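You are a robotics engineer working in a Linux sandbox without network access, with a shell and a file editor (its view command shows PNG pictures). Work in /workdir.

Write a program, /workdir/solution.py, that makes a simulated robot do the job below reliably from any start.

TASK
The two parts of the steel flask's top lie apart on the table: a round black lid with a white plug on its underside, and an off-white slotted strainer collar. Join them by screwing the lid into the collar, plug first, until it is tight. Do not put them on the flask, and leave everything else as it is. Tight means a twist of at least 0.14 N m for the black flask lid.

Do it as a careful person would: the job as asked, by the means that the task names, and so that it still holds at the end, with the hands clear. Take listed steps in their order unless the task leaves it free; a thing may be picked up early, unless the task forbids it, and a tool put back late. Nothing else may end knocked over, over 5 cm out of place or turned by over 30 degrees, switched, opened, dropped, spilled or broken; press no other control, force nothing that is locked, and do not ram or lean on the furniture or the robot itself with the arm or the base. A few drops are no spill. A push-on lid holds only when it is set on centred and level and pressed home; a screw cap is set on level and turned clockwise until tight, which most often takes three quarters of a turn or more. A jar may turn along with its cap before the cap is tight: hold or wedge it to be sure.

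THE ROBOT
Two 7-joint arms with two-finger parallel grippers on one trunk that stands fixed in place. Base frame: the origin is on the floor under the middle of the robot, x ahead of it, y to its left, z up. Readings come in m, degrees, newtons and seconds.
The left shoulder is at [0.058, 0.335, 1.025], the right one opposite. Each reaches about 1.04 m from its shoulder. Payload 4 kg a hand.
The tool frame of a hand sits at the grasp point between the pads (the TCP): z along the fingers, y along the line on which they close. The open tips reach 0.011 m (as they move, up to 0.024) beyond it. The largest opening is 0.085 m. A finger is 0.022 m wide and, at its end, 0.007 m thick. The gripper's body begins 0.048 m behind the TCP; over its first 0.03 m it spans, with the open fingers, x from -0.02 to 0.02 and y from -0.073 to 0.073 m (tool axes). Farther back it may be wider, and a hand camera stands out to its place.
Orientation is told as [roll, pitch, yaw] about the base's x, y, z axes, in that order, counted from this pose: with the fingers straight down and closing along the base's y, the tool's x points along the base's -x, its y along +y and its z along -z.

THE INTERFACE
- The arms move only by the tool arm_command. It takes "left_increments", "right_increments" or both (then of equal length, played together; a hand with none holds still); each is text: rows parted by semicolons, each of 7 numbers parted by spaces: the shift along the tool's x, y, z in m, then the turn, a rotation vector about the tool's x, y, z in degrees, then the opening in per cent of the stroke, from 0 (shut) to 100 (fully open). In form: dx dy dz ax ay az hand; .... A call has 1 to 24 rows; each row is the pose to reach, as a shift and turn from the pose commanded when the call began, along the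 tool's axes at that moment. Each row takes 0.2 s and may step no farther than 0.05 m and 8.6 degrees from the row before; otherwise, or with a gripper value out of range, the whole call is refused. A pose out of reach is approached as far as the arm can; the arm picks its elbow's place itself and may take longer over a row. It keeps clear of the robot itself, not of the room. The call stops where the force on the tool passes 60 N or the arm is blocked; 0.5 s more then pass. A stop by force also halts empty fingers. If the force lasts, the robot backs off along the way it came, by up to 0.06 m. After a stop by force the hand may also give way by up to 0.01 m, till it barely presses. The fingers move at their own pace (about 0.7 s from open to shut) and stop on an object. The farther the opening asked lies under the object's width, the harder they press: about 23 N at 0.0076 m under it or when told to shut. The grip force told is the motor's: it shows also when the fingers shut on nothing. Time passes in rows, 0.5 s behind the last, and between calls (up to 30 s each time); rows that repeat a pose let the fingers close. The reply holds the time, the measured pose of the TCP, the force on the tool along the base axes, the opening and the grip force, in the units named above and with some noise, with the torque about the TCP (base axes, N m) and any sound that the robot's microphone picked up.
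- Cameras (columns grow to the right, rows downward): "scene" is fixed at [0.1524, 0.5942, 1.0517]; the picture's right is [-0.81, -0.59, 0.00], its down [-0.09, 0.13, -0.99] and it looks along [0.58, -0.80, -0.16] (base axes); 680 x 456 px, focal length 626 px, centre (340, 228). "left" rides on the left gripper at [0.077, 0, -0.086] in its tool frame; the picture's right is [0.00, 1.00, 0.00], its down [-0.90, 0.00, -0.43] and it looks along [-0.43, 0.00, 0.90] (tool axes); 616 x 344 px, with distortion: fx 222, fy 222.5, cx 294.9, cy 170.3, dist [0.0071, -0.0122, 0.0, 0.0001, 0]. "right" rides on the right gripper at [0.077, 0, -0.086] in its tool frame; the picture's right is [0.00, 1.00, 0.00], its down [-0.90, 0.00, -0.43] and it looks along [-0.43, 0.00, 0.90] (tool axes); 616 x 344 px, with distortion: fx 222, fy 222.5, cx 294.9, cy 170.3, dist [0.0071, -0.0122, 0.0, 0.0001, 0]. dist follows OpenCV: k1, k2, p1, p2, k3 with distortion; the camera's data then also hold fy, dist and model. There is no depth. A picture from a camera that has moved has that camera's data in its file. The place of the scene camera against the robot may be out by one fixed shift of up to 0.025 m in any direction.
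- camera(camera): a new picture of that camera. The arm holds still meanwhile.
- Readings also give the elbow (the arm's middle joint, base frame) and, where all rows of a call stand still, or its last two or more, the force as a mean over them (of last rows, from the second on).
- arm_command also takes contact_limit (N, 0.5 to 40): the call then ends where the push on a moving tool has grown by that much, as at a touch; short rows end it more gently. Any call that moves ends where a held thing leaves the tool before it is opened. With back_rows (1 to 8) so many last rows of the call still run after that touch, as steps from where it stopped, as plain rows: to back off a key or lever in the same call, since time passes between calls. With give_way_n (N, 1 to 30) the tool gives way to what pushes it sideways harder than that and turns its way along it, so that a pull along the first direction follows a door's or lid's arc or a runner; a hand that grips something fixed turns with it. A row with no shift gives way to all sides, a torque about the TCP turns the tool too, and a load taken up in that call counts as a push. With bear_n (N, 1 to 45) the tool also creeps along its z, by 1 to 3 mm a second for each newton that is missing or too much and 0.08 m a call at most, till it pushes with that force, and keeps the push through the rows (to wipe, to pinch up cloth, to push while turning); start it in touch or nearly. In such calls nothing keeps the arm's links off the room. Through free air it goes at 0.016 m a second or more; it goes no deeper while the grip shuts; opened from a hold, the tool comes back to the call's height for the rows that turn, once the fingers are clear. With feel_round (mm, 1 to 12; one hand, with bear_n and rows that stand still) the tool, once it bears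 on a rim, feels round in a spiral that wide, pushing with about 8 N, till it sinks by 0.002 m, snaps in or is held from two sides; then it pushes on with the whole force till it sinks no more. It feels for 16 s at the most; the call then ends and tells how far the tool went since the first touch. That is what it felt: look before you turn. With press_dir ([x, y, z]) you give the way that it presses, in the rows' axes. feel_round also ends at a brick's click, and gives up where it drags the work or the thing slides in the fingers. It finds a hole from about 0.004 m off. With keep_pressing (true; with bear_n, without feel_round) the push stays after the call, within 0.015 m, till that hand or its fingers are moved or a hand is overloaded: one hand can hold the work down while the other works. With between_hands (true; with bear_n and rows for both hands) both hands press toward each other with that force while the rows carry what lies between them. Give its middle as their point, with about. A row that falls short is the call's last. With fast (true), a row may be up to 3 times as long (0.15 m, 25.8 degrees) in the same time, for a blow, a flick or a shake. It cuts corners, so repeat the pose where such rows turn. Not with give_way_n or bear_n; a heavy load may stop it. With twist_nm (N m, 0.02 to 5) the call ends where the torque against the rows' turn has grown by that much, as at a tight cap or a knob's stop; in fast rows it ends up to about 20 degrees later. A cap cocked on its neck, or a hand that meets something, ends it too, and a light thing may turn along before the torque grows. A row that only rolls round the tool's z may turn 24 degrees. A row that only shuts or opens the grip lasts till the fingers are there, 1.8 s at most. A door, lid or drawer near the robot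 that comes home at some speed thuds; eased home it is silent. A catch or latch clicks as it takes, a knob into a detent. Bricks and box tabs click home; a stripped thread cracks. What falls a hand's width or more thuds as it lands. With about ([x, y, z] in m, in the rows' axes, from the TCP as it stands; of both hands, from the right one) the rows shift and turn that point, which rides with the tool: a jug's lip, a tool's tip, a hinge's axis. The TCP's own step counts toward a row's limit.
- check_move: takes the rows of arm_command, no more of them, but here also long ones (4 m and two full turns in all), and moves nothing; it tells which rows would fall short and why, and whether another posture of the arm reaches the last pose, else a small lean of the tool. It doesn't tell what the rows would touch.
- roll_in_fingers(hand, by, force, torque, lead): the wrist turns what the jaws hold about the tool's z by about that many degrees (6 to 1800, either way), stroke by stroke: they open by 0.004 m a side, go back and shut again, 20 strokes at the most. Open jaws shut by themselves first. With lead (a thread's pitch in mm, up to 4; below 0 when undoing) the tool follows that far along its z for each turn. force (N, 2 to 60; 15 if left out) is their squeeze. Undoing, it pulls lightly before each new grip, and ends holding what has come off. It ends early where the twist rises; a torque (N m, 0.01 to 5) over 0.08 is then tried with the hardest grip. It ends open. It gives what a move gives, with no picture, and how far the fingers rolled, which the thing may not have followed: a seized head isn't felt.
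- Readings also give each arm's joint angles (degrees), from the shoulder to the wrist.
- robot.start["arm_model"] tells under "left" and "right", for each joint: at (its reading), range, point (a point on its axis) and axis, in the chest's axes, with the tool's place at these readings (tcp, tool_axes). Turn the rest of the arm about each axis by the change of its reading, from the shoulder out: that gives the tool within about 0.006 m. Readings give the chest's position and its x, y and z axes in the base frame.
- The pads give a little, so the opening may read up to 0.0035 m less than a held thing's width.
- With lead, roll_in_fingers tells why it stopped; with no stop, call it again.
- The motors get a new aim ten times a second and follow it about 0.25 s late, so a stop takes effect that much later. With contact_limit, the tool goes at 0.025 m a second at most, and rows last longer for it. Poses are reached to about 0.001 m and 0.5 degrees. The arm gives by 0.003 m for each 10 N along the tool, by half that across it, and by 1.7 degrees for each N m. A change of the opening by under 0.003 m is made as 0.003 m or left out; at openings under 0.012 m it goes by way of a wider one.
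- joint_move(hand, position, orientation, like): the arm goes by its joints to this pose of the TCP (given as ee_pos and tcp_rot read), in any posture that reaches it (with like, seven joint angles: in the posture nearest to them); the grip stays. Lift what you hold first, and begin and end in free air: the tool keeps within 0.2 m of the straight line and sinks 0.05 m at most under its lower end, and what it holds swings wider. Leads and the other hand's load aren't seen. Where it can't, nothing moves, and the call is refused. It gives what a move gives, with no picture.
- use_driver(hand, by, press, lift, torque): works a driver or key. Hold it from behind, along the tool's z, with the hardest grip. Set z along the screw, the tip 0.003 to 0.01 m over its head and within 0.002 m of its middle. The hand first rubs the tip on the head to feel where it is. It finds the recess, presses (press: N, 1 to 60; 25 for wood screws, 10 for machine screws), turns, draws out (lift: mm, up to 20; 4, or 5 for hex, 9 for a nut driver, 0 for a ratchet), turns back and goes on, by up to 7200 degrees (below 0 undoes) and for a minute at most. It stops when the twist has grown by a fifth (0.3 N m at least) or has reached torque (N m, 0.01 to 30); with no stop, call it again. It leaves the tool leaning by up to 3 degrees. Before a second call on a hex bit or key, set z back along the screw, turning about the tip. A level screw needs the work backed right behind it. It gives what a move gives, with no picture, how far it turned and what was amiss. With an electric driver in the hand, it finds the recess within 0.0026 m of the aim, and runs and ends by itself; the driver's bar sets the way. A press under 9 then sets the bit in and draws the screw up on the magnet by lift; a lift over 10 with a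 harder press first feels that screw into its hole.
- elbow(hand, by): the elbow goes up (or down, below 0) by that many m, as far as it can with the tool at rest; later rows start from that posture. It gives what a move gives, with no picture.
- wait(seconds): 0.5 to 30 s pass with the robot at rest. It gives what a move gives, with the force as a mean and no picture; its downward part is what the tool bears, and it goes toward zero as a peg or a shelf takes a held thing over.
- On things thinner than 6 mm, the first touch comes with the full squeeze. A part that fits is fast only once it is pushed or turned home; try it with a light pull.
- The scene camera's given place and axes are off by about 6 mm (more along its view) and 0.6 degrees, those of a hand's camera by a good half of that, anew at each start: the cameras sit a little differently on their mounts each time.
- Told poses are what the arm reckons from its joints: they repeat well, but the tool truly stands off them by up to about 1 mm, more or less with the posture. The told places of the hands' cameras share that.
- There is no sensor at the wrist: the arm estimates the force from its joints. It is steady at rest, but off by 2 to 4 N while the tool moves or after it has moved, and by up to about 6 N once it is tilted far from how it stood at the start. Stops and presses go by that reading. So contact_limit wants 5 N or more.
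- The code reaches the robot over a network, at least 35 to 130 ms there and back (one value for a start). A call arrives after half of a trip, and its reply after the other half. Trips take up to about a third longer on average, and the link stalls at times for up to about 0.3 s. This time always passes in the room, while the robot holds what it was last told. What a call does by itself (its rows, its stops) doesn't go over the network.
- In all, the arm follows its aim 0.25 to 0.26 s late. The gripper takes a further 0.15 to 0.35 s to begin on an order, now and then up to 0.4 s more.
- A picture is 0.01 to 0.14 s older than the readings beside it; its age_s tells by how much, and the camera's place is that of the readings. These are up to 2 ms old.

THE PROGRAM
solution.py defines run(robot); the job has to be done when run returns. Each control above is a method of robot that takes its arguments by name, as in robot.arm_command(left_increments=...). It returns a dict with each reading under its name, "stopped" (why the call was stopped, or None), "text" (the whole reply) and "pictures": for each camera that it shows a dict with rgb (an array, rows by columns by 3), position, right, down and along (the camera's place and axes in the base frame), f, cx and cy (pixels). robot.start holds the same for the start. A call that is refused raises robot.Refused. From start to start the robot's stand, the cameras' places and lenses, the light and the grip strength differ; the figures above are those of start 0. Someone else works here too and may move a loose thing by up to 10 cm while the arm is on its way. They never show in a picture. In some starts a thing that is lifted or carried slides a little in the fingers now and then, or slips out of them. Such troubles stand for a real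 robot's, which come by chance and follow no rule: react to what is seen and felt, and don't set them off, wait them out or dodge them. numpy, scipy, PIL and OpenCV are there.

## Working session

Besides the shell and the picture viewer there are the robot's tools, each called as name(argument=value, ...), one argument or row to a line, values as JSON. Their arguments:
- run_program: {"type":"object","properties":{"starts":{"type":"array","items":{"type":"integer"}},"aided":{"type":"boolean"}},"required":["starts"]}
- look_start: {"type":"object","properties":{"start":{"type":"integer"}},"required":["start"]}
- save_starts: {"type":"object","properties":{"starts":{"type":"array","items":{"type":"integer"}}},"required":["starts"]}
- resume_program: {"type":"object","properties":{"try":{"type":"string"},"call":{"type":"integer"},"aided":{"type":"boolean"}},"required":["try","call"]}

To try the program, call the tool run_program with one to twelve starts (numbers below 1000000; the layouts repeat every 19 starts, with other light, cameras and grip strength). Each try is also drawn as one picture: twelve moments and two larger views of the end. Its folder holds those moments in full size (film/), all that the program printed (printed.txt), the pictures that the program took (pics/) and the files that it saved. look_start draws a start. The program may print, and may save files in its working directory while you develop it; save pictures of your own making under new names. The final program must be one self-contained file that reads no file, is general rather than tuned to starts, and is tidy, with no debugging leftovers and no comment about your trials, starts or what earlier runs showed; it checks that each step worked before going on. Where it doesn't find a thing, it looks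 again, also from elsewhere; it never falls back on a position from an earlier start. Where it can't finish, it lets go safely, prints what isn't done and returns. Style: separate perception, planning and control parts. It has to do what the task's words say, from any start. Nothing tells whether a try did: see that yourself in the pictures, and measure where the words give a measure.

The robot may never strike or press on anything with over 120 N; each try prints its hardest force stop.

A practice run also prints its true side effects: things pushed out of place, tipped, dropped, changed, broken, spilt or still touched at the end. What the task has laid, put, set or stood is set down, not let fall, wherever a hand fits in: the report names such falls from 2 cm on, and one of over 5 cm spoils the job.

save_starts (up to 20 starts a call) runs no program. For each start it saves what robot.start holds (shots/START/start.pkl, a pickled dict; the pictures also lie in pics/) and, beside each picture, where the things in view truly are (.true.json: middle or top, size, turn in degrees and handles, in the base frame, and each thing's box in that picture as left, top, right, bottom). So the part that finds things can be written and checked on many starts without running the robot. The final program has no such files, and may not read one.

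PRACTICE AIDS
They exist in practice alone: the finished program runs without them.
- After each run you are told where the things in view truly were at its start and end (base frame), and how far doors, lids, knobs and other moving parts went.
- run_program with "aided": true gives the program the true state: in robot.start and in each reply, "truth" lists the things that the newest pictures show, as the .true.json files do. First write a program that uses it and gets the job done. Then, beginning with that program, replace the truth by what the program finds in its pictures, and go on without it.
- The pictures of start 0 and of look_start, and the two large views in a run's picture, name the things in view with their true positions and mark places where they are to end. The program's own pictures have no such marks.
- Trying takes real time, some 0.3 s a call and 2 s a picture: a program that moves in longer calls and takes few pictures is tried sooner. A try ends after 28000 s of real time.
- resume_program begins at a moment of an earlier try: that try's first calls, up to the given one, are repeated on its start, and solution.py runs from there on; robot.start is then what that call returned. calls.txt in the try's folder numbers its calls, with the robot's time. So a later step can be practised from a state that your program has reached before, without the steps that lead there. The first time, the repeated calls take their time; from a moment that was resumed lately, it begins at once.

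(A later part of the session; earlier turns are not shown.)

```bash
cd /workdir && cat src/e_ctrl.py src/z_dev.py
```

```text
# ------------------------------------------------------------------- control

OPEN, LOOSE, SHUT = 100, 88, 0
TOUCH_FORCE = 6.0
TIGHT_TWIST = 0.45
ATTEMPTS = 5
FINGERS_DOWN = np.diag([-1.0, 1.0, -1.0])


class Rig:
    """The robot and its newest readings."""

    def __init__(self, robot):
        self.robot = robot
        self.readings = dict(robot.start)

    def call(self, control, **arguments):
        try:
            reply = getattr(self.robot, control)(**arguments)
        except self.robot.Refused as refusal:
            raise Trouble(f"the robot refused a call: {refusal}") from refusal
        self.readings.update(reply)
        return reply


class Hand:
    """One arm with its gripper and camera."""

    def __init__(self, rig, side):
        self.rig, self.side, self.opening = rig, side, OPEN

    def read(self, name):
        return self.rig.readings[f"{self.side}_{name}"]

    @property
    def pose(self):
        axes = Rotation.from_euler("xyz", self.read("tcp_rot"), degrees=True).as_matrix() @ FINGERS_DOWN
        return Pose(np.array(self.read("ee_pos")), axes)

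    def picture(self):
        return self.rig.call("camera", camera=self.side)["pictures"][self.side]

    def holds(self, radius):
        return self.opening == SHUT and abs(self.read("opening") - 2 * radius) < 0.006

    def _rows(self, ways):
        text = "; ".join(" ".join(f"{value:.5f}" for value in (*shift, *turn, self.opening)) for shift, turn in ways)
        return {f"{self.side}_increments": text}

    def play(self, ways, **options):
        """Runs shifts and turns from the present pose; tells whether the call was stopped."""
        return bool(self.rig.call("arm_command", **self._rows(ways), **options)["stopped"])

    def grip(self, opening):
        self.opening = opening
        self.play([(np.zeros(3), np.zeros(3))])

    def glide(self, target, step, **options):
        """Goes straight toward a pose; tells whether it was stopped."""
        for _ in range(4):
            shift, turn = self.pose.way_to(target)
            count = max(1, int(np.ceil(max(np.linalg.norm(shift) / step, np.linalg.norm(turn) / 7))))
            stopped = self.play([(shift * i / count, turn * i / count) for i in range(1, min(count, 24) + 1)],
                                **options)
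            if stopped or count <= 24:
                break
        return stopped

    def move(self, target, step=0.03):
        """Goes straight to a pose through free air."""
        if self.glide(target, step):
            raise Trouble(f"the {self.side} hand was stopped on its way")
        shift, turn = self.pose.way_to(target)
        if np.linalg.norm(shift) > 0.006 or np.linalg.norm(turn) > 4:
            raise Trouble(f"the {self.side} hand fell short of a pose")

    def feel_toward(self, target, step):
        """Goes slowly toward a pose; tells whether it touched something first."""
        return self.glide(target, step, contact_limit=TOUCH_FORCE)

    def can_follow(self, poses):
        ways = [self.pose.way_to(pose) for pose in poses]
        return "fall short" not in self.rig.call("check_move", **self._rows(ways))["text"]

    def rise_to(self, height):
        if self.pose.position[2] < height - 0.005:
            self.glide(self.pose.at_height(height), 0.03)

    def take_posture(self, target):
        """Goes to a pose high in free air by the joints, into the working posture."""
        angles = Rotation.from_matrix(target.axes @ FINGERS_DOWN).as_euler("xyz", degrees=True)
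        self.rig.call("joint_move", hand=self.side, position=target.position.tolist(),
                      orientation=angles.tolist(), like=POSTURES[self.side])
        self.move(target)

    def travel(self, target, cruise):
        """Goes to a pose by rising to a safe height, crossing, and coming straight down."""
        self.rise_to(cruise)
        above = target.at_height(max(cruise, target.position[2]))
        if not self.can_follow([above, target]):
            self.take_posture(lookouts(self.side)[0])
            if not self.can_follow([above, target]):
                raise Trouble(f"the {self.side} arm cannot reach a pose")
        self.move(above)
        if target.position[2] < cruise:
            self.move(target)

    def screw(self, axis, degrees, step, sink=0.0, **options):
        """Turns clockwise round an upright axis along the thread; gives the degrees turned."""
        start = self.pose
        count = int(np.ceil(degrees / step))
        sink += THREAD_PITCH * degrees / 360
        self.play([start.way_to(start.turned(-UP * degrees * i / count, axis).moved(-UP * sink * i / count))
                   for i in range(1, count + 1)], **options)
        return -float(start.axes @ start.way_to(self.pose)[1] @ UP)


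def attempt(step, recover):
    """Does a step, and after each failure recovers and tries it again."""
    for left in reversed(range(ATTEMPTS)):
        try:
            return step()
        except Trouble as trouble:
            if not left:
                raise
            print(f"Trying again: {trouble}.")
            recover()


class Job:
    """The steps of the task."""

    def __init__(self, robot):
        self.rig = Rig(robot)
        self.left, self.right = Hand(self.rig, "left"), Hand(self.rig, "right")
        self.world = World()
        self.hold_azimuth = HOLD_AZIMUTH

    @property
    def cruise(self):
        return self.world.table + CRUISE_HEIGHT

    @property
    def turn_azimuth(self):
        return self.hold_azimuth + 180

    def do(self):
        self.survey()
        attempt(self.hold_lid, lambda: self.start_over(self.left, LID))
        attempt(self.mount_collar, lambda: self.start_over(self.right, COLLAR))
        self.tighten()
        self.let_go()

    # Looking

    def locate(self, part, hand, picture, reach=0.13):
        """Looks for a part in a picture, also where it may have been moved to."""
        seen = sight(part, self.world.view(hand.side, picture), self.world.top(part), reach)
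        if not seen.sure:
            return False
        if self.world.accept(seen):
            return True
        self.world.forget(part)
        return self.world.accept(seen)

    def confirm(self, hand, picture, parts=(LID, COLLAR)):
        """Refines the estimates from parts that show cleanly where they are expected."""
        for part in parts:
            seen = sight(part, self.world.view(hand.side, picture), self.world.top(part), 0.025)
            if seen.clean:
                self.world.accept(seen)

    def search(self, part, hands):
        """Looks for a part from one lookout after another."""
        self.world.forget(part)
        for hand in hands:
            for lookout in lookouts(hand.side):
                hand.travel(lookout, LOOKOUT_HEIGHT)
                picture = hand.picture()
                if self.world.table:
                    found = self.locate(part, hand, picture, 0.4) if self.world.place(part)[0] else False
                    view = self.world.view(hand.side, picture)
                    seen = sight(part, view, np.append(view.origin[:2], self.world.top(part)[2]), 0.4)
                else:
                    found, seen = False, sight_at_any_height(part, self.world.view(hand.side, picture))
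                if found or (seen.sure and self.world.accept(seen)):
                    hand.travel(lookouts(hand.side)[0], LOOKOUT_HEIGHT)
                    return
            hand.travel(lookouts(hand.side)[0], LOOKOUT_HEIGHT)
        raise Trouble(f"the {part.name} is not to be seen")

    def survey(self):
        """Finds both parts, and looks at them from several sides to calibrate the cameras."""
        for hand in (self.left, self.right):
            hand.rise_to(LOOKOUT_HEIGHT)
        for hand in (self.left, self.right):
            hand.take_posture(lookouts(hand.side)[0])
        self.search(LID, [self.left, self.right])
        self.search(COLLAR, [self.right, self.left])
        for hand in (self.right, self.left):
            self.confirm(hand, hand.picture())
        for azimuth, lean in ((150, 25), (HOLD_AZIMUTH, 0)):
            self.left.travel(viewpoint(self.world.top(LID), azimuth, lean, 0.26), self.cruise)
            self.confirm(self.left, self.left.picture())
        for hand in (self.right, self.left):
            self.confirm(hand, self.rig.robot.start["pictures"][hand.side])

    def start_over(self, hand, part):
        hand.grip(OPEN)
        self.search(part, [hand])

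    # Gripping

    def take(self, hand, part, grip_at, radius):
        """Comes down on a part, checking on the way that it is still there, and grips it."""
        hand.travel(grip_at(self.world.place(part)).moved(0.10 * UP), self.cruise)
        for height in (0.045, 0.0):
            self.check_in_place(hand, part)
            target = grip_at(self.world.place(part)).moved(height * UP)
            if height:
                hand.move(target)
                continue
            hand.move(target.moved(0.045 * UP))
            if hand.feel_toward(target, 0.005):
                if hand.pose.position[2] > target.position[2] + 0.005:
                    raise Trouble(f"the {hand.side} hand met something over the {part.name}")
                hand.move(hand.pose.moved(0.002 * UP))
        self.check_in_place(hand, part)
        hand.grip(SHUT)
        self.world.forget(part)
        if not hand.holds(radius):
            raise Trouble(f"the {hand.side} hand missed the {part.name}")
        self.locate(part, hand, hand.picture(), 0.02)
        self.world.accept_grip(part, hand.pose)

    def check_in_place(self, hand, part):
        before = self.world.place(part)
        if not self.locate(part, hand, hand.picture()):
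            raise Trouble(f"the {part.name} is not where it was")
        if np.linalg.norm(self.world.place(part) - before) > 0.012:
            raise Trouble(f"the {part.name} has been moved")

    def hold_lid(self):
        azimuth = plan_hold(self.world.place(LID))
        if azimuth is None:
            raise Trouble("the lid is out of reach")
        self.hold_azimuth = azimuth
        self.take(self.left, LID, lambda place: lid_grip(place, azimuth), LID_RADIUS)

    # Setting the collar on

    def collar_in_hand(self, expected):
        """The middle of the held collar's rim, and its axis."""
        if not self.right.holds(COLLAR_RADIUS):
            raise Trouble("the collar slipped out")
        view = self.world.view("right", self.right.picture())
        seen = sight(COLLAR, view, expected, 0.02)
        if not seen.sure:
            raise Trouble("the collar does not sit right in the fingers")
        return seen.top, collar_axis(view, seen.top)

    def mount_collar(self):
        right = self.right
        start_azimuth = self.turn_azimuth + STROKE / 2 - 2
        right.travel(collar_grip(self.world.place(LID), start_azimuth).moved(0.06 * UP), self.cruise)
        if not self.locate(LID, right, right.picture(), 0.02):
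            raise Trouble("the plug is not to be seen")
        azimuth = plan_pick(self.world.place(COLLAR), self.turn_azimuth - 10)
        if azimuth is None:
            raise Trouble("the collar is out of reach")
        self.take(right, COLLAR, lambda place: collar_grip(place, azimuth), COLLAR_RADIUS)

        gripped = right.pose
        top, _ = self.collar_in_hand(self.world.top(COLLAR))
        bias = (self.world.top(COLLAR) - top)[2]
        in_hand = gripped.axes.T @ (top - gripped.position)
        right.move(gripped.moved(CARRY_HEIGHT * UP), 0.012)
        lid = self.world.place(LID)
        right.move(collar_grip(lid, start_azimuth).moved(CARRY_HEIGHT * UP), 0.015)

        for _ in range(3):
            pose = right.pose
            top, axis = self.collar_in_hand(pose.position + pose.axes @ in_hand)
            in_hand = pose.axes.T @ (top - pose.position)
            tilt = np.degrees(np.cross(axis, UP)) @ pose.axes[:, 1]
            righting = pose.axes[:, 1] * tilt * (abs(tilt) > 3)
            foot = top + bias * UP - COLLAR_HEIGHT * Rotation.from_rotvec(-righting, degrees=True).apply(UP)
            aim = lid + (PLUG_HEIGHT + 0.005) * UP
            if np.linalg.norm((aim - foot)[:2]) < 0.0012 and not righting.any():
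                break
            right.move(pose.turned(righting, foot).moved(aim - foot))
            foot = aim
        above = right.pose
        right.feel_toward(above.moved((lid[2] + SEAT_HEIGHT - 0.004 - foot[2]) * UP), 0.002)
        height = foot[2] - lid[2] + (right.pose.position - above.position)[2]
        if height > (SEAT_HEIGHT + PLUG_HEIGHT) / 2:
            raise Trouble("the collar did not go over the plug")

    # Screwing

    def tighten(self):
        left, right = self.left, self.right
        lid = self.world.place(LID)
        turned = right.screw(lid, STROKE - 2, 4, sink=0.001)
        stops = 0
        while stops < 2:
            if turned > 540:
                raise Trouble("the thread does not come to a stop")
            right.grip(LOOSE)
            seat = lid + (SEAT_HEIGHT - THREAD_PITCH * min(turned / 360, 1)) * UP
            right.move(collar_grip(seat, self.turn_azimuth + STROKE / 2))
            unloaded = left.read("ft_torque")[2]
            right.grip(SHUT)
            if not (right.holds(COLLAR_RADIUS) and left.holds(LID_RADIUS)):
                raise Trouble("a part has left the fingers")
            swept = right.screw(lid, STROKE, 3, twist_nm=0.4)
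            for _ in range(int((STROKE - swept) / 2)):
                if unloaded - left.read("ft_torque")[2] >= TIGHT_TWIST:
                    break
                swept += right.screw(lid, 2, 2)
            twist = unloaded - left.read("ft_torque")[2]
            stops = stops + 1 if twist >= TIGHT_TWIST else 0
            turned += swept
            self.note(f"{swept:.0f}:{twist:.2f}")
        print(f"Tight after {turned:.0f} degrees, at a twist of {twist:.2f} N m.")

    def note(self, text):
        pass

    def let_go(self):
        for hand in (self.right, self.left):
            hand.grip(OPEN)
        for hand in (self.right, self.left):
            hand.rise_to(self.cruise - (0.12 if hand is self.left else 0.08))


def run(robot):
    job = Job(robot)
    try:
        job.do()
    except Trouble as trouble:
        print(f"Not done: {trouble}.")
        job.let_go()


# ======== dev only
import pickle as _pk
_run=run
class _Spy:
    def __init__(s,robot):
        s.r=robot; s.start=robot.start; s.Refused=robot.Refused; s.n=0; s.truth={}; s.log=[]; s.see(robot.start,None); s.first=dict(s.truth)
        _pk.dump({k:v for k,v in robot.start.items()},open('start.pkl','wb'))
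    def see(s,r,cam):
        for a in r.get('truth',[]):
            n=a['name']; c=np.array(a['centre'])
            if cam and n in s.truth and np.linalg.norm(c-s.truth[n][0])>0.012 and not ('collar' in n and s.held): print('MOVED',s.n,n,s.truth[n][0],c,a.get('tilt'))
            s.truth[n]=(c,a.get('tilt'),a.get('yaw'))
    def __getattr__(s,name):
        def f(**k):
            r=getattr(s.r,name)(**k)
            if 'right_opening' in r: s.held=r['right_opening']<.08
            s.log.append((name,k,{a:b for a,b in r.items() if a not in('pictures','truth')}))
            if name=='camera':
                s.n+=1; s.see(r,k['camera'])
                t={n:(list(v[0]),v[1],v[2]) for m,v in s.truth.items() for n in('collar','black') if n in m}
                _pk.dump(dict(pic=r['pictures'][k['camera']],cam=k['camera'],truth=t,all=r.get('truth'),call=len(s.log)),open(f'shot{s.n:02d}_x.pkl','wb'))
            if r.get('stopped') and 'changed by' not in r['stopped'] and 'twist' not in r['stopped'] and 'torque' not in r['stopped']: print('STOP',len(s.log),r['stopped'][:90])
            return r
        return f
    def t(s,n): return [v for m,v in s.truth.items() if n in m][0]
def run(robot):
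    spy=_Spy(robot); notes=[]
    Job.note=lambda self,t: notes.append(t)
    def wrap(name):
        f=getattr(Job,name)
        def g(self,*a,**k):
            try: return f(self,*a,**k)
            finally:
                if spy.truth:
                    if name in('mount_collar','tighten'): spy.camera(camera='right')
                    w=self.world; e=lambda p,n:np.round((w.place(p)-spy.t(n)[0])[:2]*1000,1)
                    c,l=spy.t('collar'),spy.t('black')
                    if name in('survey','hold_lid'): print(name,len(spy.log),'T',round((w.table-.74)*1000,1),'lid',e(LID,'black'),'col',e(COLLAR,'collar'),[int(a) for a in self.left.read('joint angles')],self.left.read('finger_force'),self.left.pose.position[2])
                    else: print(name,len(spy.log),'T',round((w.table-.74)*1000,1),'lid',e(LID,'black'),'c-l',np.round((c[0]-l[0])*1000),c[1],l[1],'rel',(l[2]-c[2])%360,[int(a) for a in self.right.read('joint angles')])
        setattr(Job,name,g)
    for n in('survey','hold_lid','mount_collar','tighten'): wrap(n)
    try: _run(spy)
    finally:
        print(' '.join(notes)); _pk.dump(spy.log,open('log.pkl','wb'))
```

```bash
cd /workdir && cat kin.py && cat col.py | head -60 && ls && ls tries 2>/dev/null | tail; ls -d */ 
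```

```text
import numpy as np, pickle
from scipy.spatial.transform import Rotation as Rot
from scipy.optimize import least_squares
class Arm:
    def __init__(s,start,h):
        m=start['arm_model'][h]; s.at=np.array(m['at']); s.rng=np.array(m['range']); s.pt=np.array(m['point'])+start['chest position']
        s.ax=np.array(m['axis']); s.ax/=np.linalg.norm(s.ax,axis=1)[:,None]; s.tcp=np.array(m['tcp'])+start['chest position']; s.R=np.array(m['tool_axes']).T
    def fk(s,q):
        R=np.eye(3); t=np.zeros(3); pts=[]
        for i in range(7):
            pts.append(R@s.pt[i]+t)
            Ri=Rot.from_rotvec(s.ax[i]*np.radians(q[i]-s.at[i])).as_matrix()
            t=t+R@(s.pt[i]-Ri@s.pt[i]); R=R@Ri
        return R@s.tcp+t,R@s.R,pts
    def ik(s,p,R,q0):
        def f(q):
            a,B,_=s.fk(q)
            return np.r_[(a-p)*1000,np.degrees(Rot.from_matrix(B@R.T).as_rotvec())*5,(q-q0)*0.005]
        q0=np.clip(q0,s.rng[:,0]+.1,s.rng[:,1]-.1)
        r=least_squares(f,q0,bounds=(s.rng[:,0],s.rng[:,1]))
        return r.x,np.linalg.norm(r.fun[:6])
def ori(az,tilt):
    a,b=np.radians([az,tilt]); v=np.array([np.cos(a),np.sin(a),0]); up=np.array([0,0,1.])
    z=-v*np.sin(b)-up*np.cos(b); x=v*np.cos(b)-up*np.sin(b)
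    return np.c_[x,np.cross(z,x),z]
if __name__=='__main__':
    st=pickle.load(open('shots/3/start.pkl','rb'))
    L,Rr=Arm(st,'left'),Arm(st,'right')
    np.set_printoptions(precision=0,suppress=True)
    for lid in [(0.644,0.078),(0.694,0.128)]:
        for u in (60,75,90,110,135,160,180):
            for dq in(0,-300):
                q,e=L.ik(np.r_[lid,0.758],ori(u+180,-70),L.at+[0,0,0,0,0,0,dq]); print('hold',lid,u,q,round(e,1),np.round(L.fk(q)[2][3]*100))
        for v in (180,200,220,240,260,280):
            for dq in(0,-300):
                q,e=Rr.ik(np.r_[lid,0.79],ori(v,25),Rr.at+[0,0,0,0,0,0,dq]); print('screw',lid,v,q,round(e,1))
import numpy as np
from scipy.spatial import cKDTree
from kin import ori
def tip(w): return 0.0113+np.sqrt(.057**2-(w/2-.0047)**2)-.0427
def box(x,y,z,s=0.002):
    g=[np.linspace(min(a),max(a),max(2,int(abs(a[1]-a[0])/s)+1)) for a in (x,y,z)]
    P=np.stack(np.meshgrid(*g,indexing='ij'),-1); m=np.ones(P.shape[:3],bool); m[1:-1,1:-1,1:-1]=False
    return P[m]
def hand(w):
    t=tip(w); parts={}
    f=[box((-.011,.011),(w/2,w/2+.007),(t-.0375,t),.001),box((-.008,.008),(w/2+.007,w/2+.014),(t-.04,t-.003),.001)]
    l=[box((-.0135,.0135),(w/2+.002,w/2+.03),(t-.036,t-.055)),box((-.0135,.0135),(w/2+.015,min(.073,w/2+.035)),(t-.045,-.085))]
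    for a in np.linspace(0,1,20):
        y=(w/2+.008)*(1-a)+.013*a; z=(t-.042)*(1-a)-.07*a
        l.append(box((-.0195,.0195),(y-.006,y+.006),(z-.004,z+.004),.004))
    for n,v in (('finger',f),('link',l)):
        v=np.vstack(v); parts[n]=np.vstack([v,v*[1,-1,1]])
    a=np.linspace(0,2*np.pi,60)
    parts['body']=np.vstack([box((-.02,.02),(-.04,.04),(-.048,-.09),.003)]+[np.c_[.04*np.cos(a),.04*np.sin(a),a*0+z] for z in np.arange(-.3,-.088,.004)])
    parts['block']=box((-.055,-.03),(-.018,.018),(-.078,-.117),.003)
    c=box((-.014,.014),(-.021,.021),(-.026,0),.003); s,k=.43,.903
    parts['cam']=np.c_[.077+k*c[:,0]-s*c[:,2],c[:,1],-.086+s*c[:,0]+k*c[:,2]]
    parts['white']=box((.03,.09),(-.046,.046),(-.135,-.158),.004)
    return parts
def place(w,R,ptip):
    o=ptip-R[:,2]*tip(w)
    return {n:v@R.T+o for n,v in hand(w).items()},o
if __name__=='__main__':
    for al in (25,30):
        R=ori(180,al-90); a=np.radians(al)
        low=np.array([0.001,0,0.743]); H,o=place(.073,R,low+R[:,0]*.011)
        print('alpha',al,'tcp',o.round(4),{n:round(v[:,2].min(),3) for n,v in H.items()})
        T={n:cKDTree(v) for n,v in H.items()}
        for be in (20,30,40):
            for zt in (0.775,):
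                row=[]
                for ph in (0,10,20,30,45,60,75,90):
                    best=(1,)
                    for w in (.064,.072):
                        R2=ori(180+ph,be); S,o2=place(w,R2,np.array([0,0,zt])-R2[:,2]*(tip(.064)-tip(w)))
                        for n,v in S.items():
                            for m,t in T.items():
                                d=t.query(v,distance_upper_bound=.04)[0].min()
                                if d<best[0]: best=(d,n[:2]+'-'+m[:2])
                    row.append(f'{ph}:{best[0]*1000:.0f}{best[1]}')
                print('  lean',be,zt,' '.join(row),'low',round(min(v[:,2].min() for n,v in S.items() if n!='finger'),3))
build.sh
cal.pkl
col.py
col2.py
crop.py
dump.py
exp1.py
exp2.py
exp3.py
exp4.py
exp5.py
exp6.py
exp7.py
exp8.py
exp9.py
expc.py
explib.py
k2.py
kin.py
mont.py
ov.py
pics
proto.py
protolib.py
runs
shots
solution.py
src
start0
t_28.py
t_29.py
t_cal.py
t_cons.py
t_cov.py
t_draw.py
t_fp.py
t_map.py
t_perc.py
t_star.py
pics/
runs/
shots/
src/
start0/
```

look_start(
  start=30,
)

```text
t: 0.0
left_ee_pos: [0.5109, 0.1852, 0.9862]
left_tcp_rot: [0.0, 0.0, 0.0]
left_contact_force: [0.0, 0.0, 0.0]
left_ft_torque: [0.0, 0.0, 0.0]
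left_opening: 0.0852
left_finger_force: 0.0
left_joint angles: [-4.2, 29.3, -34.7, 84.4, 17.1, 71.5, 147.6]
left_elbow: [0.2619, 0.3511, 1.3928]
right_ee_pos: [0.485, -0.245, 1.0479]
right_tcp_rot: [-0.1, -0.1, 0.1]
right_contact_force: [0.0, 0.0, 0.0]
right_ft_torque: [0.0, 0.0, 0.0]
right_opening: 0.0852
right_finger_force: 0.1
right_joint angles: [-31.1, 34.7, -74.0, 83.6, 33.4, 86.3, 137.9]
right_elbow: [0.2562, -0.4602, 1.3739]
chest position: [-0.0001, 0.0001, 1.0247]
chest axes: [[1.0, -0.0002, 0.0], [0.0002, 1.0, 0.0], [0.0, 0.0, 1.0]]
pictures: runs/017_start30/pics/000_scene.png, runs/017_start30/pics/000_right.png, runs/017_start30/pics/000_left.png
```

View /workdir/runs/017_start30/pics/000_scene.png

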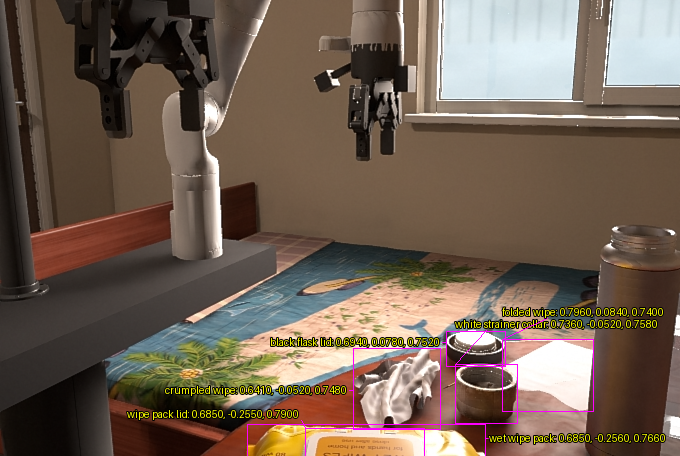

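View /workdir/runs/017_start30/pics/000_left.png

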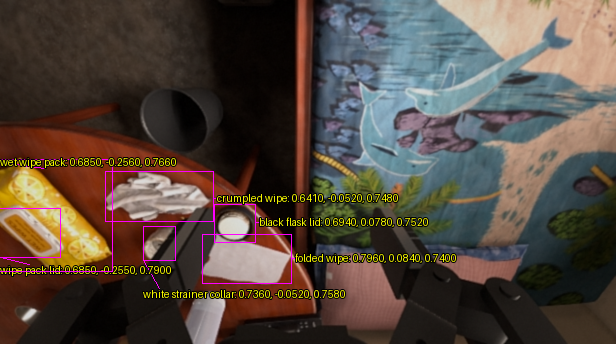

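```bash
cd /workdir && ls runs runs/015* runs/015*/* | head -120; cat mont.py; cat t_perc.py | head -30
```

```text
runs/015_start20/calls.txt
runs/015_start20/film.png
runs/015_start20/log.pkl
runs/015_start20/printed.txt
runs/015_start20/shot01_x.pkl
runs/015_start20/shot02_x.pkl
runs/015_start20/shot03_x.pkl
runs/015_start20/shot04_x.pkl
runs/015_start20/shot05_x.pkl
runs/015_start20/shot06_x.pkl
runs/015_start20/shot07_x.pkl
runs/015_start20/shot08_x.pkl
runs/015_start20/shot09_x.pkl
runs/015_start20/shot10_x.pkl
runs/015_start20/shot11_x.pkl
runs/015_start20/shot12_x.pkl
runs/015_start20/shot13_x.pkl
runs/015_start20/shot14_x.pkl
runs/015_start20/shot15_x.pkl
runs/015_start20/shot16_x.pkl
runs/015_start20/shot17_x.pkl
runs/015_start20/shot18_x.pkl
runs/015_start20/shot19_x.pkl
runs/015_start20/solution.py
runs/015_start20/start.pkl
runs/015_start26/calls.txt
runs/015_start26/film.png
runs/015_start26/log.pkl
runs/015_start26/printed.txt
runs/015_start26/shot01_x.pkl
runs/015_start26/shot02_x.pkl
runs/015_start26/shot03_x.pkl
runs/015_start26/shot04_x.pkl
runs/015_start26/shot05_x.pkl
runs/015_start26/shot06_x.pkl
runs/015_start26/shot07_x.pkl
runs/015_start26/shot08_x.pkl
runs/015_start26/shot09_x.pkl
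runs/015_start26/shot10_x.pkl
runs/015_start26/shot11_x.pkl
runs/015_start26/shot12_x.pkl
runs/015_start26/shot13_x.pkl
runs/015_start26/shot14_x.pkl
runs/015_start26/shot15_x.pkl
runs/015_start26/shot16_x.pkl
runs/015_start26/shot17_x.pkl
runs/015_start26/shot18_x.pkl
runs/015_start26/shot19_x.pkl
runs/015_start26/solution.py
runs/015_start26/start.pkl

runs:
002_start3
003_start3
004_start3
005_start3
006_start3
007_start3
008_start3
009_start3
010_start7
011_start7
012_start7
013_start20
013_start21
013_start22
013_start23
013_start24
013_start25
014_start20
015_start20
015_start26
016_start27
016_start28
016_start29
016_start30
016_start31
016_start32
016_start33
016_start34
017_start30

runs/015_start20:
calls.txt
film
film.png
log.pkl
pics
printed.txt
shot01_x.pkl
shot02_x.pkl
shot03_x.pkl
shot04_x.pkl
shot05_x.pkl
shot06_x.pkl
shot07_x.pkl
shot08_x.pkl
shot09_x.pkl
shot10_x.pkl
shot11_x.pkl
shot12_x.pkl
shot13_x.pkl
shot14_x.pkl
shot15_x.pkl
shot16_x.pkl
shot17_x.pkl
shot18_x.pkl
shot19_x.pkl
solution.py
start.pkl

runs/015_start20/film:
00_0s.png
01_22s.png
02_38s.png
03_51s.png
04_68s.png
05_79s.png
06_101s.png
07_114s.png
import sys,glob,pickle,numpy as np,cv2
d=sys.argv[1]; fs=sorted(glob.glob(f'runs/{d}/shot*.pkl'))
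if len(sys.argv)>2: fs=[fs[int(i)] for i in sys.argv[2].split(',')]
ims=[]
for f in fs:
    s=pickle.load(open(f,'rb')); im=cv2.resize(np.ascontiguousarray(s['pic']['rgb'][:,:,::-1]),(616,344)); cv2.putText(im,f.split('/')[-1],(5,15),0,0.5,(0,255,0),1); ims.append(im)
while len(ims)%3: ims.append(ims[0]*0)
cv2.imwrite('pics/mont.jpg',np.vstack([np.hstack(ims[i:i+3]) for i in range(0,len(ims),3)]))
import sys,glob,pickle,json,time
exec(open('src/a_head.py').read()+open('src/b_perc.py').read())
np.set_printoptions(precision=1,suppress=True,linewidth=200)
def shots(run):
    for f in sorted(glob.glob(f'runs/{run}/shot*.pkl')):
        s=pickle.load(open(f,'rb'))
        if s['cam']!='scene': yield f.split('/')[-1][4:-4],s
if __name__=='__main__':
  for run in sys.argv[1:]:
    for n,s in shots(run):
        v=View(s['cam'],s['pic']); out=f"{n:12s}{s['cam'][0]} "
        for part,spot,fit,h in (('black',spot_plug,fit_plug,.0125),('collar',spot_rim,fit_rim,.0185)):
            if part not in s['truth']: continue
            t=np.array(s['truth'][part][0])+[0,0,h]; d=t-v.origin
            sc,p=spot(v,np.array([.7,0,0]),t[2],0.3)
            q,share=fit(v,p)
            e=(q-t)*1000
            out+=f"| {part[0]} ang{np.degrees(np.arctan2(np.hypot(*d[:2]),-d[2])):3.0f} d{np.linalg.norm(d):.2f} sc{sc:.2f} sh{share:.2f} "+(f"{e[0]:5.1f}{e[1]:5.1f}{e[2]:5.1f} " if np.linalg.norm(p-t)<.012 else '     WRONG      ')
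        print(out)
```

```bash
cd /workdir && python3 mont.py 015_start26 0,1,4,5,6,8,10,11,13,15,17,18; cat runs/015_start26/printed.txt; cat runs/015_start26/calls.txt | cut -c1-110 | head -70
```

```text
survey 27 T -1.2 lid [-1.1 -1.1] col [-0.4 -0.4] [25, 58, 17, 36, -14, 86, 79] 0.2 0.9111
hold_lid 39 T -1.3 lid [-0.2 -2.9] col [ 0.1 -0.8] [-11, 81, -10, 46, -51, 78, 126] 20.0 0.759
mount_collar 61 T -1.3 lid [ 0.1 -2.7] c-l [ 0.  0. 20.] 180 180 rel 338.0 [11, 76, -30, 39, -17, 57, 87]
Tight after 375 degrees, at a twist of 0.81 N m.
tighten 132 T -1.3 lid [ 1.1 -1.7] c-l [ 0.  0. 17.] 179 179 rel 339.0 [9, 77, -37, 41, -8, 53, 82]
24:0.03 24:-0.12 24:-0.15 24:0.16 24:0.03 24:0.28 23:-0.01 24:-0.10 24:0.24 24:-0.04 24:-0.02 24:0.06 24:0.12 23:0.08 17:0.45 4:0.81
1 1.0 s arm_command
2 1.7 s arm_command
3 5.9 s joint_move
4 6.7 s arm_command
5 10.2 s joint_move
6 10.9 s arm_command
7 11.0 s check_move
8 11.8 s arm_command
9 11.8 s camera
10 13.6 s check_move
11 14.3 s arm_command
12 14.4 s check_move
13 15.2 s arm_command
14 15.2 s camera
15 15.7 s check_move
16 16.5 s arm_command
17 16.5 s camera
18 16.6 s camera
19 16.7 s check_move
20 19.5 s arm_command
21 20.7 s arm_command
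22 20.7 s camera
23 22.1 s arm_command
24 22.1 s check_move
25 24.9 s arm_command
26 26.8 s arm_command
27 26.9 s camera
28 28.2 s arm_command
29 28.2 s check_move
30 30.8 s arm_command
31 33.1 s arm_command
32 33.2 s camera
33 34.3 s arm_command
34 34.4 s camera
35 35.2 s arm_command
36 37.8 s arm_command
37 37.8 s camera
38 39.5 s arm_command
39 39.6 s camera
40 39.7 s check_move
41 42.3 s arm_command
42 44.0 s arm_command
43 44.1 s camera
44 45.9 s arm_command
45 46.0 s check_move
46 48.3 s arm_command
47 50.4 s arm_command
48 50.4 s camera
49 51.5 s arm_command
50 51.5 s camera
51 52.4 s arm_command
52 54.7 s arm_command
53 54.8 s camera
54 56.6 s arm_command
55 56.7 s camera
56 56.8 s camera
57 58.0 s arm_command
58 60.3 s arm_command
59 60.4 s camera
60 63.2 s arm_command
61 63.2 s camera
62 65.0 s arm_command
63 66.4 s arm_command
64 67.7 s arm_command
65 69.4 s arm_command
66 72.3 s arm_command
67 73.6 s arm_command
68 75.1 s arm_command
69 77.6 s arm_command
70 79.8 s arm_command
```

View /workdir/pics/mont.jpg

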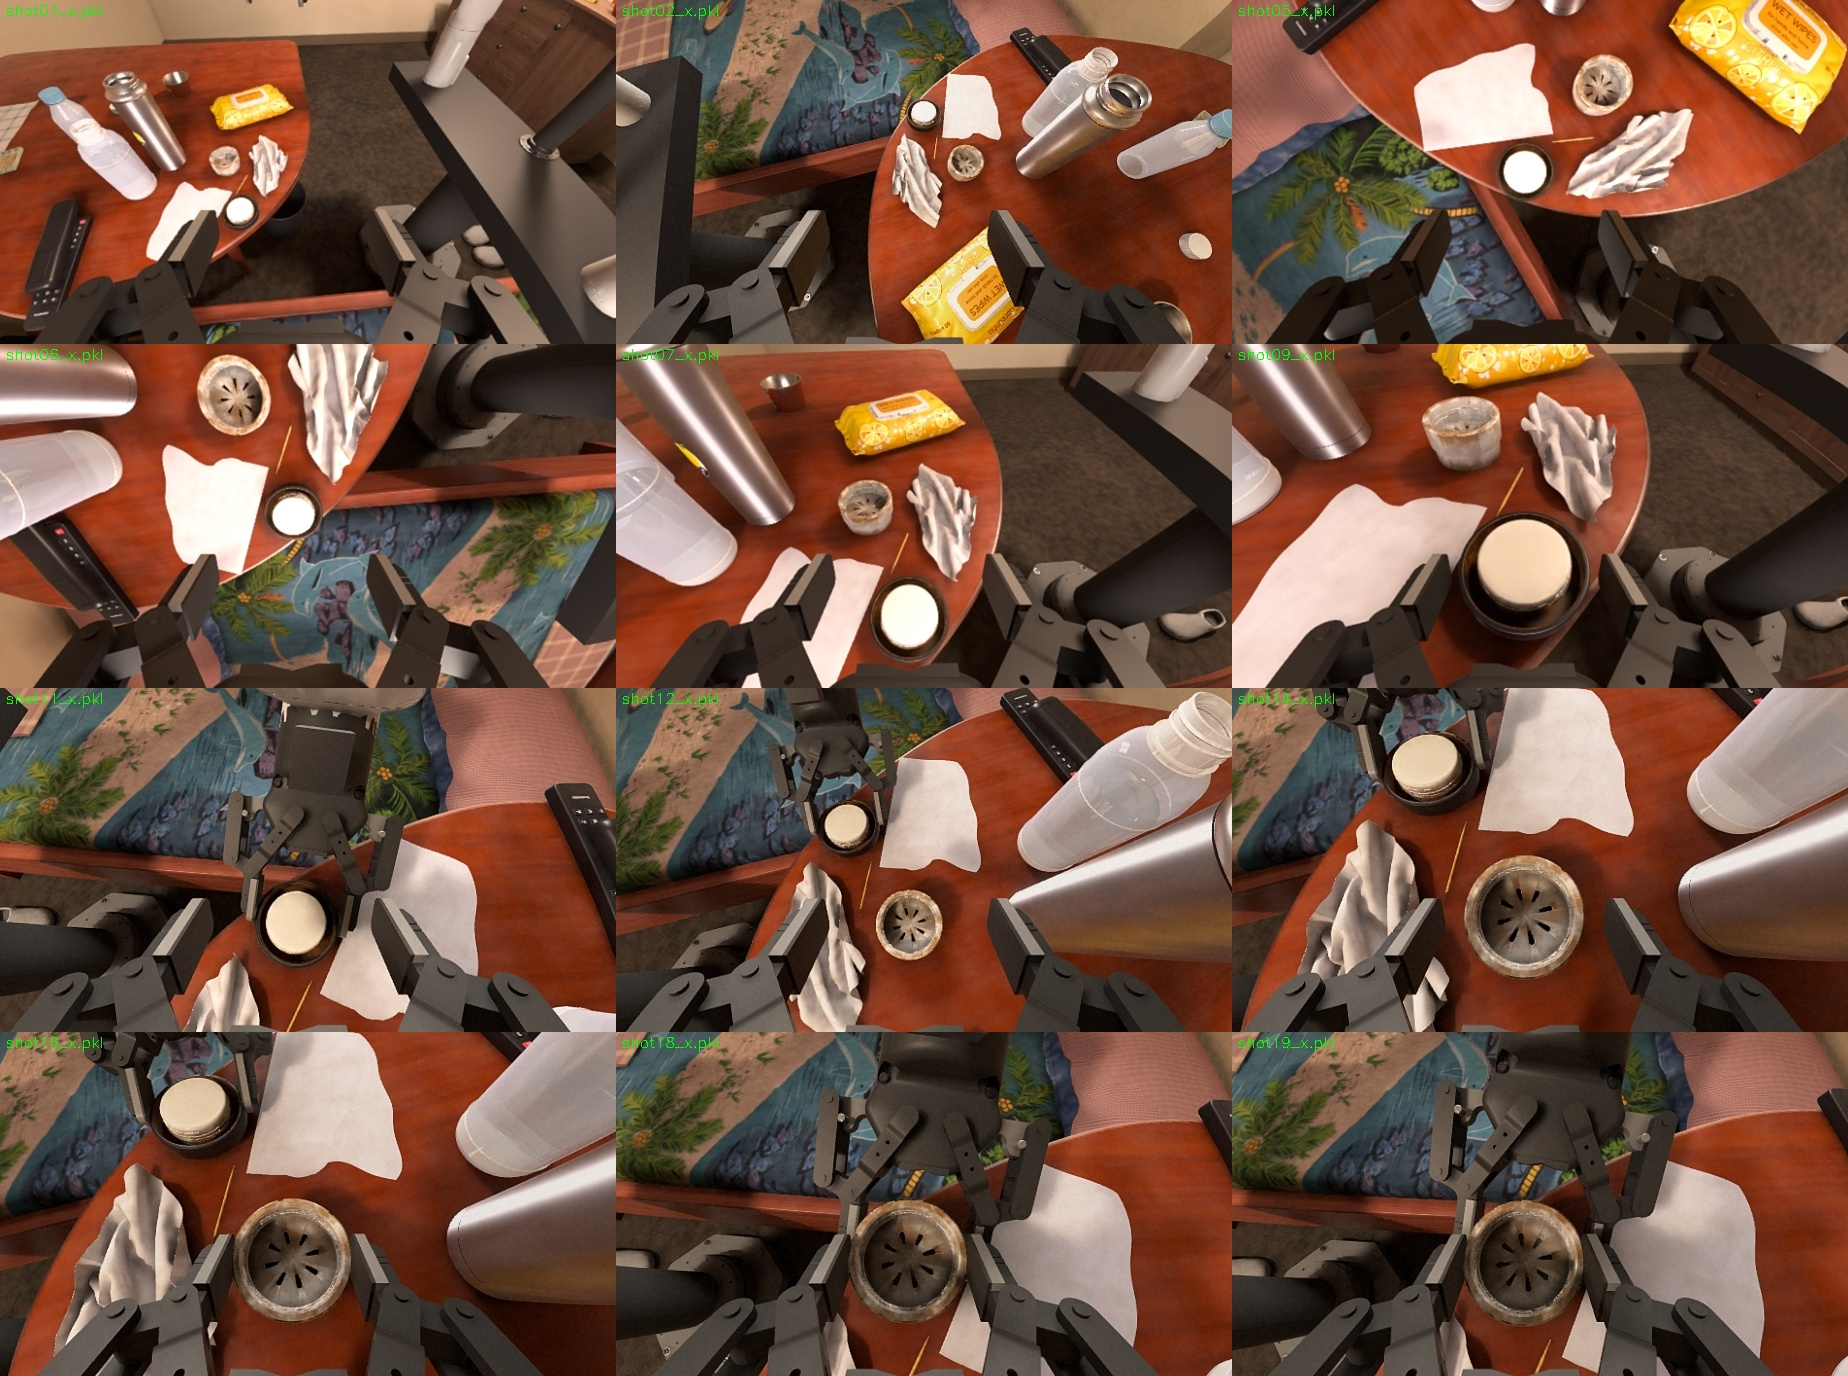

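```bash
cd /workdir && cat > t_tw.py <<'E'
import pickle,sys,numpy as np,glob
np.set_printoptions(precision=2,suppress=True,linewidth=200)
for run in sys.argv[1:]:
    log=pickle.load(open(f'runs/{run}/log.pkl','rb'))
    s=pickle.load(open(sorted(glob.glob(f'runs/{run}/shot*.pkl'))[-1],'rb')); lid=np.array(s['truth']['black'][0])
    print(run,lid)
    base=None
    for i,(n,k,r) in enumerate(log):
        if n!='arm_command' or 'right_increments' not in k: continue
        if r.get('left_opening',1)>.08: continue
        F=np.array(r['left_contact_force']);T=np.array(r['left_ft_torque']);p=np.array(r['left_ee_pos'])
        Ta=T+np.cross(p-lid,F)
        op=k['right_increments'].split()[-1]
        if float(op)==88: base=(F,T,Ta,np.array(r['right_contact_force']),np.array(r['right_ft_torque']))
        elif base is not None and ('twist_nm' in k or k['right_increments'].split()[5]!='0.00000'):
            print(i,'dF',F-base[0],'dT',(T-base[1]),'axis',round((Ta-base[2])[2],2),'| R',np.array(r['right_contact_force']),np.array(r['right_ft_torque']), (r['stopped'] or '')[:25])
E
python3 t_tw.py 015_start26 016_start29
```

```text
015_start26 [0.69 0.13 0.75]
65 dF [ 1.8 -1.5 -0.6] dT [-0.04 -0.08 -0.03] axis -0.05 | R [0.2 1.7 1.5] [-0.06  0.17 -0.01] 
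69 dF [-2.9  1.6  3. ] dT [-0.01 -0.05  0.12] axis 0.16 | R [ 3.6 -0.6  0.4] [0.08 0.04 0.04] 
73 dF [ 0.9  0.2 -0.2] dT [-0.26  0.01  0.15] axis 0.14 | R [2.6 0.5 2. ] [-0.07  0.36  0.06] 
77 dF [-0.3 -0.5  0.8] dT [ 0.21  0.08 -0.16] axis -0.16 | R [2.1 0.4 0.8] [0.11 0.21 0.08] 
81 dF [ 2.2 -0.5  0. ] dT [-0.02  0.12 -0.03] axis -0.05 | R [-0.9  0.8  2.3] [-0.15 -0.06 -0.18] 
85 dF [1.7 0.5 0. ] dT [ 0.11  0.01 -0.28] axis -0.3 | R [ 2.7 -1.4  3.6] [0.02 0.27 0.13] 
89 dF [-1.5 -0.2  0. ] dT [-0.03 -0.32  0.01] axis 0.03 | R [2.5 0.1 1.7] [0.04 0.28 0.07] stopped in row 8 (right h
93 dF [ 0.8 -0.4  1.1] dT [0.22 0.14 0.1 ] axis 0.09 | R [1.4 1.3 2.2] [-0.2   0.01 -0.09] 
97 dF [-1.5  0.3 -0.2] dT [-0.11  0.21 -0.24] axis -0.22 | R [1.6 0.4 1.9] [-0.1   0.08  0.05] 
101 dF [0.2 0.7 0.2] dT [ 0.   -0.03  0.04] axis 0.04 | R [ 2.2 -0.3  1.8] [-0.1   0.2  -0.01] 
105 dF [-0.4  0.6  0.1] dT [-0.09 -0.03  0.02] axis 0.03 | R [2.3 0.3 3.6] [-0.26  0.16  0.05] 
109 dF [ 0.9  0.9 -0.7] dT [-0.14  0.12 -0.06] axis -0.07 | R [3.4 0.2 5.8] [-0.12  0.31  0.11] 
113 dF [-0.8 -0.9  0.7] dT [ 0.25  0.04 -0.12] axis -0.11 | R [3.8 2.6 5. ] [-0.16  0.21  0.02] 
117 dF [-2.  -0.5 -1.2] dT [-0.17 -0.01  0.28] axis 0.3 | R [ 2.1 -0.9  3.9] [ 0.    0.13 -0.05] stopped in row 7 (right h
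118 dF [-1.9  0.6 -0.9] dT [-0.25 -0.03 -0.05] axis -0.03 | R [1.8 0.1 3.3] [-0.11  0.11  0.16] 
119 dF [-2.  -0.3 -0.8] dT [-0.26 -0.03 -0.08] axis -0.06 | R [2.7 2.4 1.8] [-0.14  0.1   0.22] 
123 dF [1.  1.1 1.5] dT [ 0.12 -0.26  0.01] axis -0.0 | R [0.2 0.5 3.3] [-0.18  0.13 -0.28] stopped in row 6 (right h
124 dF [1.9 1.8 1.1] dT [-0.07  0.07 -0.45] axis -0.48 | R [-0.1 -2.1  4.3] [0.   0.04 0.43] 
128 dF [-1.   0.6 -0.6] dT [-0.29  0.15  0.24] axis 0.25 | R [-1.3  0.2  2.1] [-0.05 -0.1  -0.44] stopped in row 2 (right h
129 dF [ 0.   1.1 -0.4] dT [-0.07 -0.02 -0.12] axis -0.12 | R [-0.6 -0.9  0.7] [-0.05  0.03  0.03] 
130 dF [ 1.6  2.1 -0.1] dT [-0.35  0.1  -0.81] axis -0.84 | R [-1.  -2.9  3.1] [0.09 0.06 0.59] 
016_start29 [0.69 0.13 0.75]
67 dF [ 0.6  1.6 -0.5] dT [-0.11 -0.01 -0.03] axis -0.03 | R [-1.2  1.4  4.6] [-0.26  0.03 -0.25] 
71 dF [-0.2  0.  -0.3] dT [-0.02  0.    0.  ] axis 0.0 | R [-1.7  1.7  1.8] [-0.23 -0.11 -0.27] 
75 dF [0.  0.3 0.2] dT [ 0.01 -0.05  0.08] axis 0.08 | R [-0.3  1.9  1.6] [-0.17  0.09  0.  ] 
79 dF [ 1.9 -0.5  0.7] dT [ 0.14  0.11 -0.2 ] axis -0.22 | R [-0.8  1.4  2.5] [-0.23  0.   -0.2 ] 
83 dF [2.  0.2 0.2] dT [-0.09  0.03 -0.07] axis -0.09 | R [-1.3  1.2  0.9] [-0.25 -0.05 -0.15] 
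87 dF [ 0.4  0.7 -1.2] dT [-0.21  0.07 -0.13] axis -0.13 | R [-0.8 -0.1  1.3] [ 0.09  0.06 -0.21] 
91 dF [-2.  -0.2  2.6] dT [ 0.08 -0.05  0.28] axis 0.3 | R [0.8 2.3 2.2] [-0.33  0.12 -0.04] 
95 dF [ 2.1  0.5 -0.3] dT [-0.08  0.15 -0.19] axis -0.21 | R [0.9 1.5 0.2] [-0.02  0.04  0.12] 
99 dF [ 1.1  1.2 -0.2] dT [-0.05  0.14 -0.06] axis -0.06 | R [0.4 2.2 2.8] [-0.31  0.01 -0.05] 
103 dF [-0.2  0.5  0.5] dT [-0.09 -0.2   0.11] axis 0.11 | R [-0.9  1.9  2.2] [-0.26 -0.02 -0.11] 
107 dF [ 0.6  0.6 -0.4] dT [-0.16  0.04  0.04] axis 0.04 | R [-1.5  2.   4.9] [-0.06 -0.11 -0.19] 
111 dF [-0.4  0.   0.8] dT [ 0.12  0.09 -0.05] axis -0.05 | R [1.9 2.8 3.3] [-0.06  0.25  0.02] 
115 dF [-0.2 -0.1 -1. ] dT [-0.07 -0.17 -0.04] axis -0.04 | R [-0.1  1.1  1.1] [-0.16 -0.02  0.01] 
119 dF [ 1.5  0.1 -0.4] dT [-0.12  0.   -0.33] axis -0.34 | R [-2.   1.5  4.3] [-0.24  0.07  0.05] 
123 dF [0.6 0.3 1. ] dT [ 0.05 -0.05  0.06] axis 0.05 | R [-0.8  0.2  2.8] [-0.13 -0.08 -0.06] stopped in row 4 (right h
124 dF [ 1.5 -0.4  0.6] dT [ 0.21 -0.11 -0.49] axis -0.51 | R [-1.9 -0.7  2.1] [-0.04  0.04  0.5 ] 
128 dF [-0.1  1.2  1.3] dT [0.15 0.   0.49] axis 0.49 | R [-1.4  3.1  2.1] [-0.39  0.03 -0.18] stopped in row 3 (right h
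129 dF [-0.8  1.1  0.1] dT [ 0.1  -0.14  0.19] axis 0.2 | R [-2.2  1.6  2.8] [-0.4  -0.03  0.12] 
130 dF [ 0.   2.2 -0.2] dT [-0.14 -0.08 -0.3 ] axis -0.3 | R [-1.  -1.9  2.8] [-0.08 -0.03  0.56] 
131 dF [0.2 1.  0.6] dT [ 0.24 -0.18 -0.39] axis -0.39 | R [-1.5 -0.7  3.5] [-0.36  0.14  0.72] 
132 dF [ 0.6  1.  -0.2] dT [ 0.19 -0.11 -0.57] axis -0.58 | R [-0.2  0.6  4.1] [-0.56  0.22  1.18] 
```

```bash
cd /workdir && cat > t_tw.py <<'E'
import pickle,sys,numpy as np,glob
np.set_printoptions(precision=2,suppress=True,linewidth=250)
for run in sys.argv[1:]:
    log=pickle.load(open(f'runs/{run}/log.pkl','rb'))
    L=[];R=[];U=[];on=False
    for i,(n,k,r) in enumerate(log):
        if n!='arm_command' or 'right_increments' not in k: continue
        if r.get('left_opening',1)>.08: continue
        op=k['right_increments'].split()[-1]
        if float(op)==88: on=True; u=r['left_ft_torque'][2]
        elif on and ('twist_nm' in k or k['right_increments'].split()[5]!='0.00000'):
            L.append(-r['left_ft_torque'][2]);R.append(r['right_ft_torque'][2]);U.append(-u)
    L,R,U=map(np.array,(L,R,U))
    print(run,'\nL',L,'\nU',U,'\nR',R,'\nM',(L+R)/2, '\nsd',L[:13].std().round(2),R[:13].std().round(2),((L+R)/2)[:13].std().round(2))
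print(log[-8][2]['text'])
E
python3 t_tw.py 015_start20 015_start26 016_start29
```

```text
015_start20 
L [-0.5  -0.47 -0.72 -0.59 -0.64 -0.75 -0.74 -0.69 -0.46 -0.46 -0.42 -0.45 -0.33 -0.48 -0.31 -0.32 -0.21 -0.17 -0.17 -0.63 -0.21 -0.1   0.57 -0.5   0.47] 
U [-0.46 -0.45 -0.6  -0.6  -0.6  -0.6  -0.6  -0.6  -0.42 -0.38 -0.47 -0.39 -0.35 -0.44 -0.4  -0.34 -0.32 -0.24 -0.15 -0.19 -0.19 -0.19 -0.19 -0.41 -0.41] 
R [ 0.09 -0.15 -0.01  0.09  0.12  0.02  0.14  0.11 -0.12  0.1  -0.2  -0.09 -0.1  -0.23  0.03 -0.06  0.08 -0.17  0.06 -0.27  0.32  0.65  1.11  0.09  0.93] 
M [-0.21 -0.31 -0.36 -0.25 -0.26 -0.36 -0.3  -0.29 -0.29 -0.18 -0.31 -0.27 -0.22 -0.35 -0.14 -0.19 -0.07 -0.17 -0.06 -0.45  0.06  0.28  0.84 -0.21  0.7 ] 
sd 0.13 0.11 0.05
015_start26 
L [ 0.13  0.09 -0.09  0.09  0.09  0.18  0.12  0.05  0.25  0.17  0.12  0.2   0.34 -0.02  0.31  0.34 -0.    0.46 -0.18  0.18  0.87] 
U [ 0.1   0.21  0.06 -0.07  0.06 -0.1   0.13  0.15  0.01  0.21  0.14  0.14  0.22  0.26  0.26  0.26  0.01  0.01  0.06  0.06  0.06] 
R [-0.01  0.04  0.06  0.08 -0.18  0.13  0.07 -0.09  0.05 -0.01  0.05  0.11  0.02 -0.05  0.16  0.22 -0.28  0.43 -0.44  0.03  0.59] 
M [ 0.06  0.07 -0.01  0.08 -0.04  0.15  0.1  -0.02  0.15  0.08  0.08  0.15  0.18 -0.04  0.23  0.28 -0.14  0.45 -0.31  0.1   0.73] 
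sd 0.1 0.08 0.07
016_start29 
L [ 0.03  0.05 -0.09  0.06  0.11  0.17 -0.12  0.06  0.12  0.05  0.02  0.11  0.11  0.44 -0.    0.55 -0.2   0.1   0.59  0.68  0.86] 
U [-0.    0.05 -0.01 -0.14  0.04  0.04  0.16 -0.13  0.06  0.16  0.06  0.06  0.07  0.11  0.06  0.06  0.29  0.29  0.29  0.29  0.29] 
R [-0.25 -0.27  0.   -0.2  -0.15 -0.21 -0.04  0.12 -0.05 -0.11 -0.19  0.02  0.01  0.05 -0.06  0.5  -0.18  0.12  0.56  0.72  1.18] 
M [-0.11 -0.11 -0.04 -0.07 -0.02 -0.02 -0.08  0.09  0.03 -0.03 -0.09  0.07  0.06  0.24 -0.03  0.53 -0.19  0.11  0.57  0.7   1.02] 
sd 0.08 0.12 0.07
t: 169.5
left_ee_pos: [0.693, 0.1403, 0.7584]
left_tcp_rot: [0.3, 63.7, 82.7]
left_contact_force: [2.2, 3.8, 0.4]
left_ft_torque: [-0.39, -0.04, -0.59]
left_opening: 0.0724
left_finger_force: 31.8
left_joint angles: [-10.6, 83.6, -10.7, 41.8, -50.1, 82.6, 124.9]
left_elbow: [0.47, 0.4131, 1.0728]
right_ee_pos: [0.6919, 0.1198, 0.7941]
right_tcp_rot: [-0.5, 44.7, -87.8]
right_contact_force: [-1.0, -1.9, 2.8]
right_ft_torque: [-0.08, -0.03, 0.56]
right_opening: 0.0628
right_finger_force: 30.2
right_joint angles: [9.2, 76.9, -36.7, 42.6, -9.8, 52.8, 82.5]
right_elbow: [0.4652, -0.2708, 1.1239]
right joints allow a turn about the tool's z of: [270.0, -110.0]
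chest position: [-0.0, -0.0001, 1.0248]
chest axes: [[1.0, 0.0, 0.0], [0.0, 1.0, 0.0], [0.0, 0.0, 1.0]]
```

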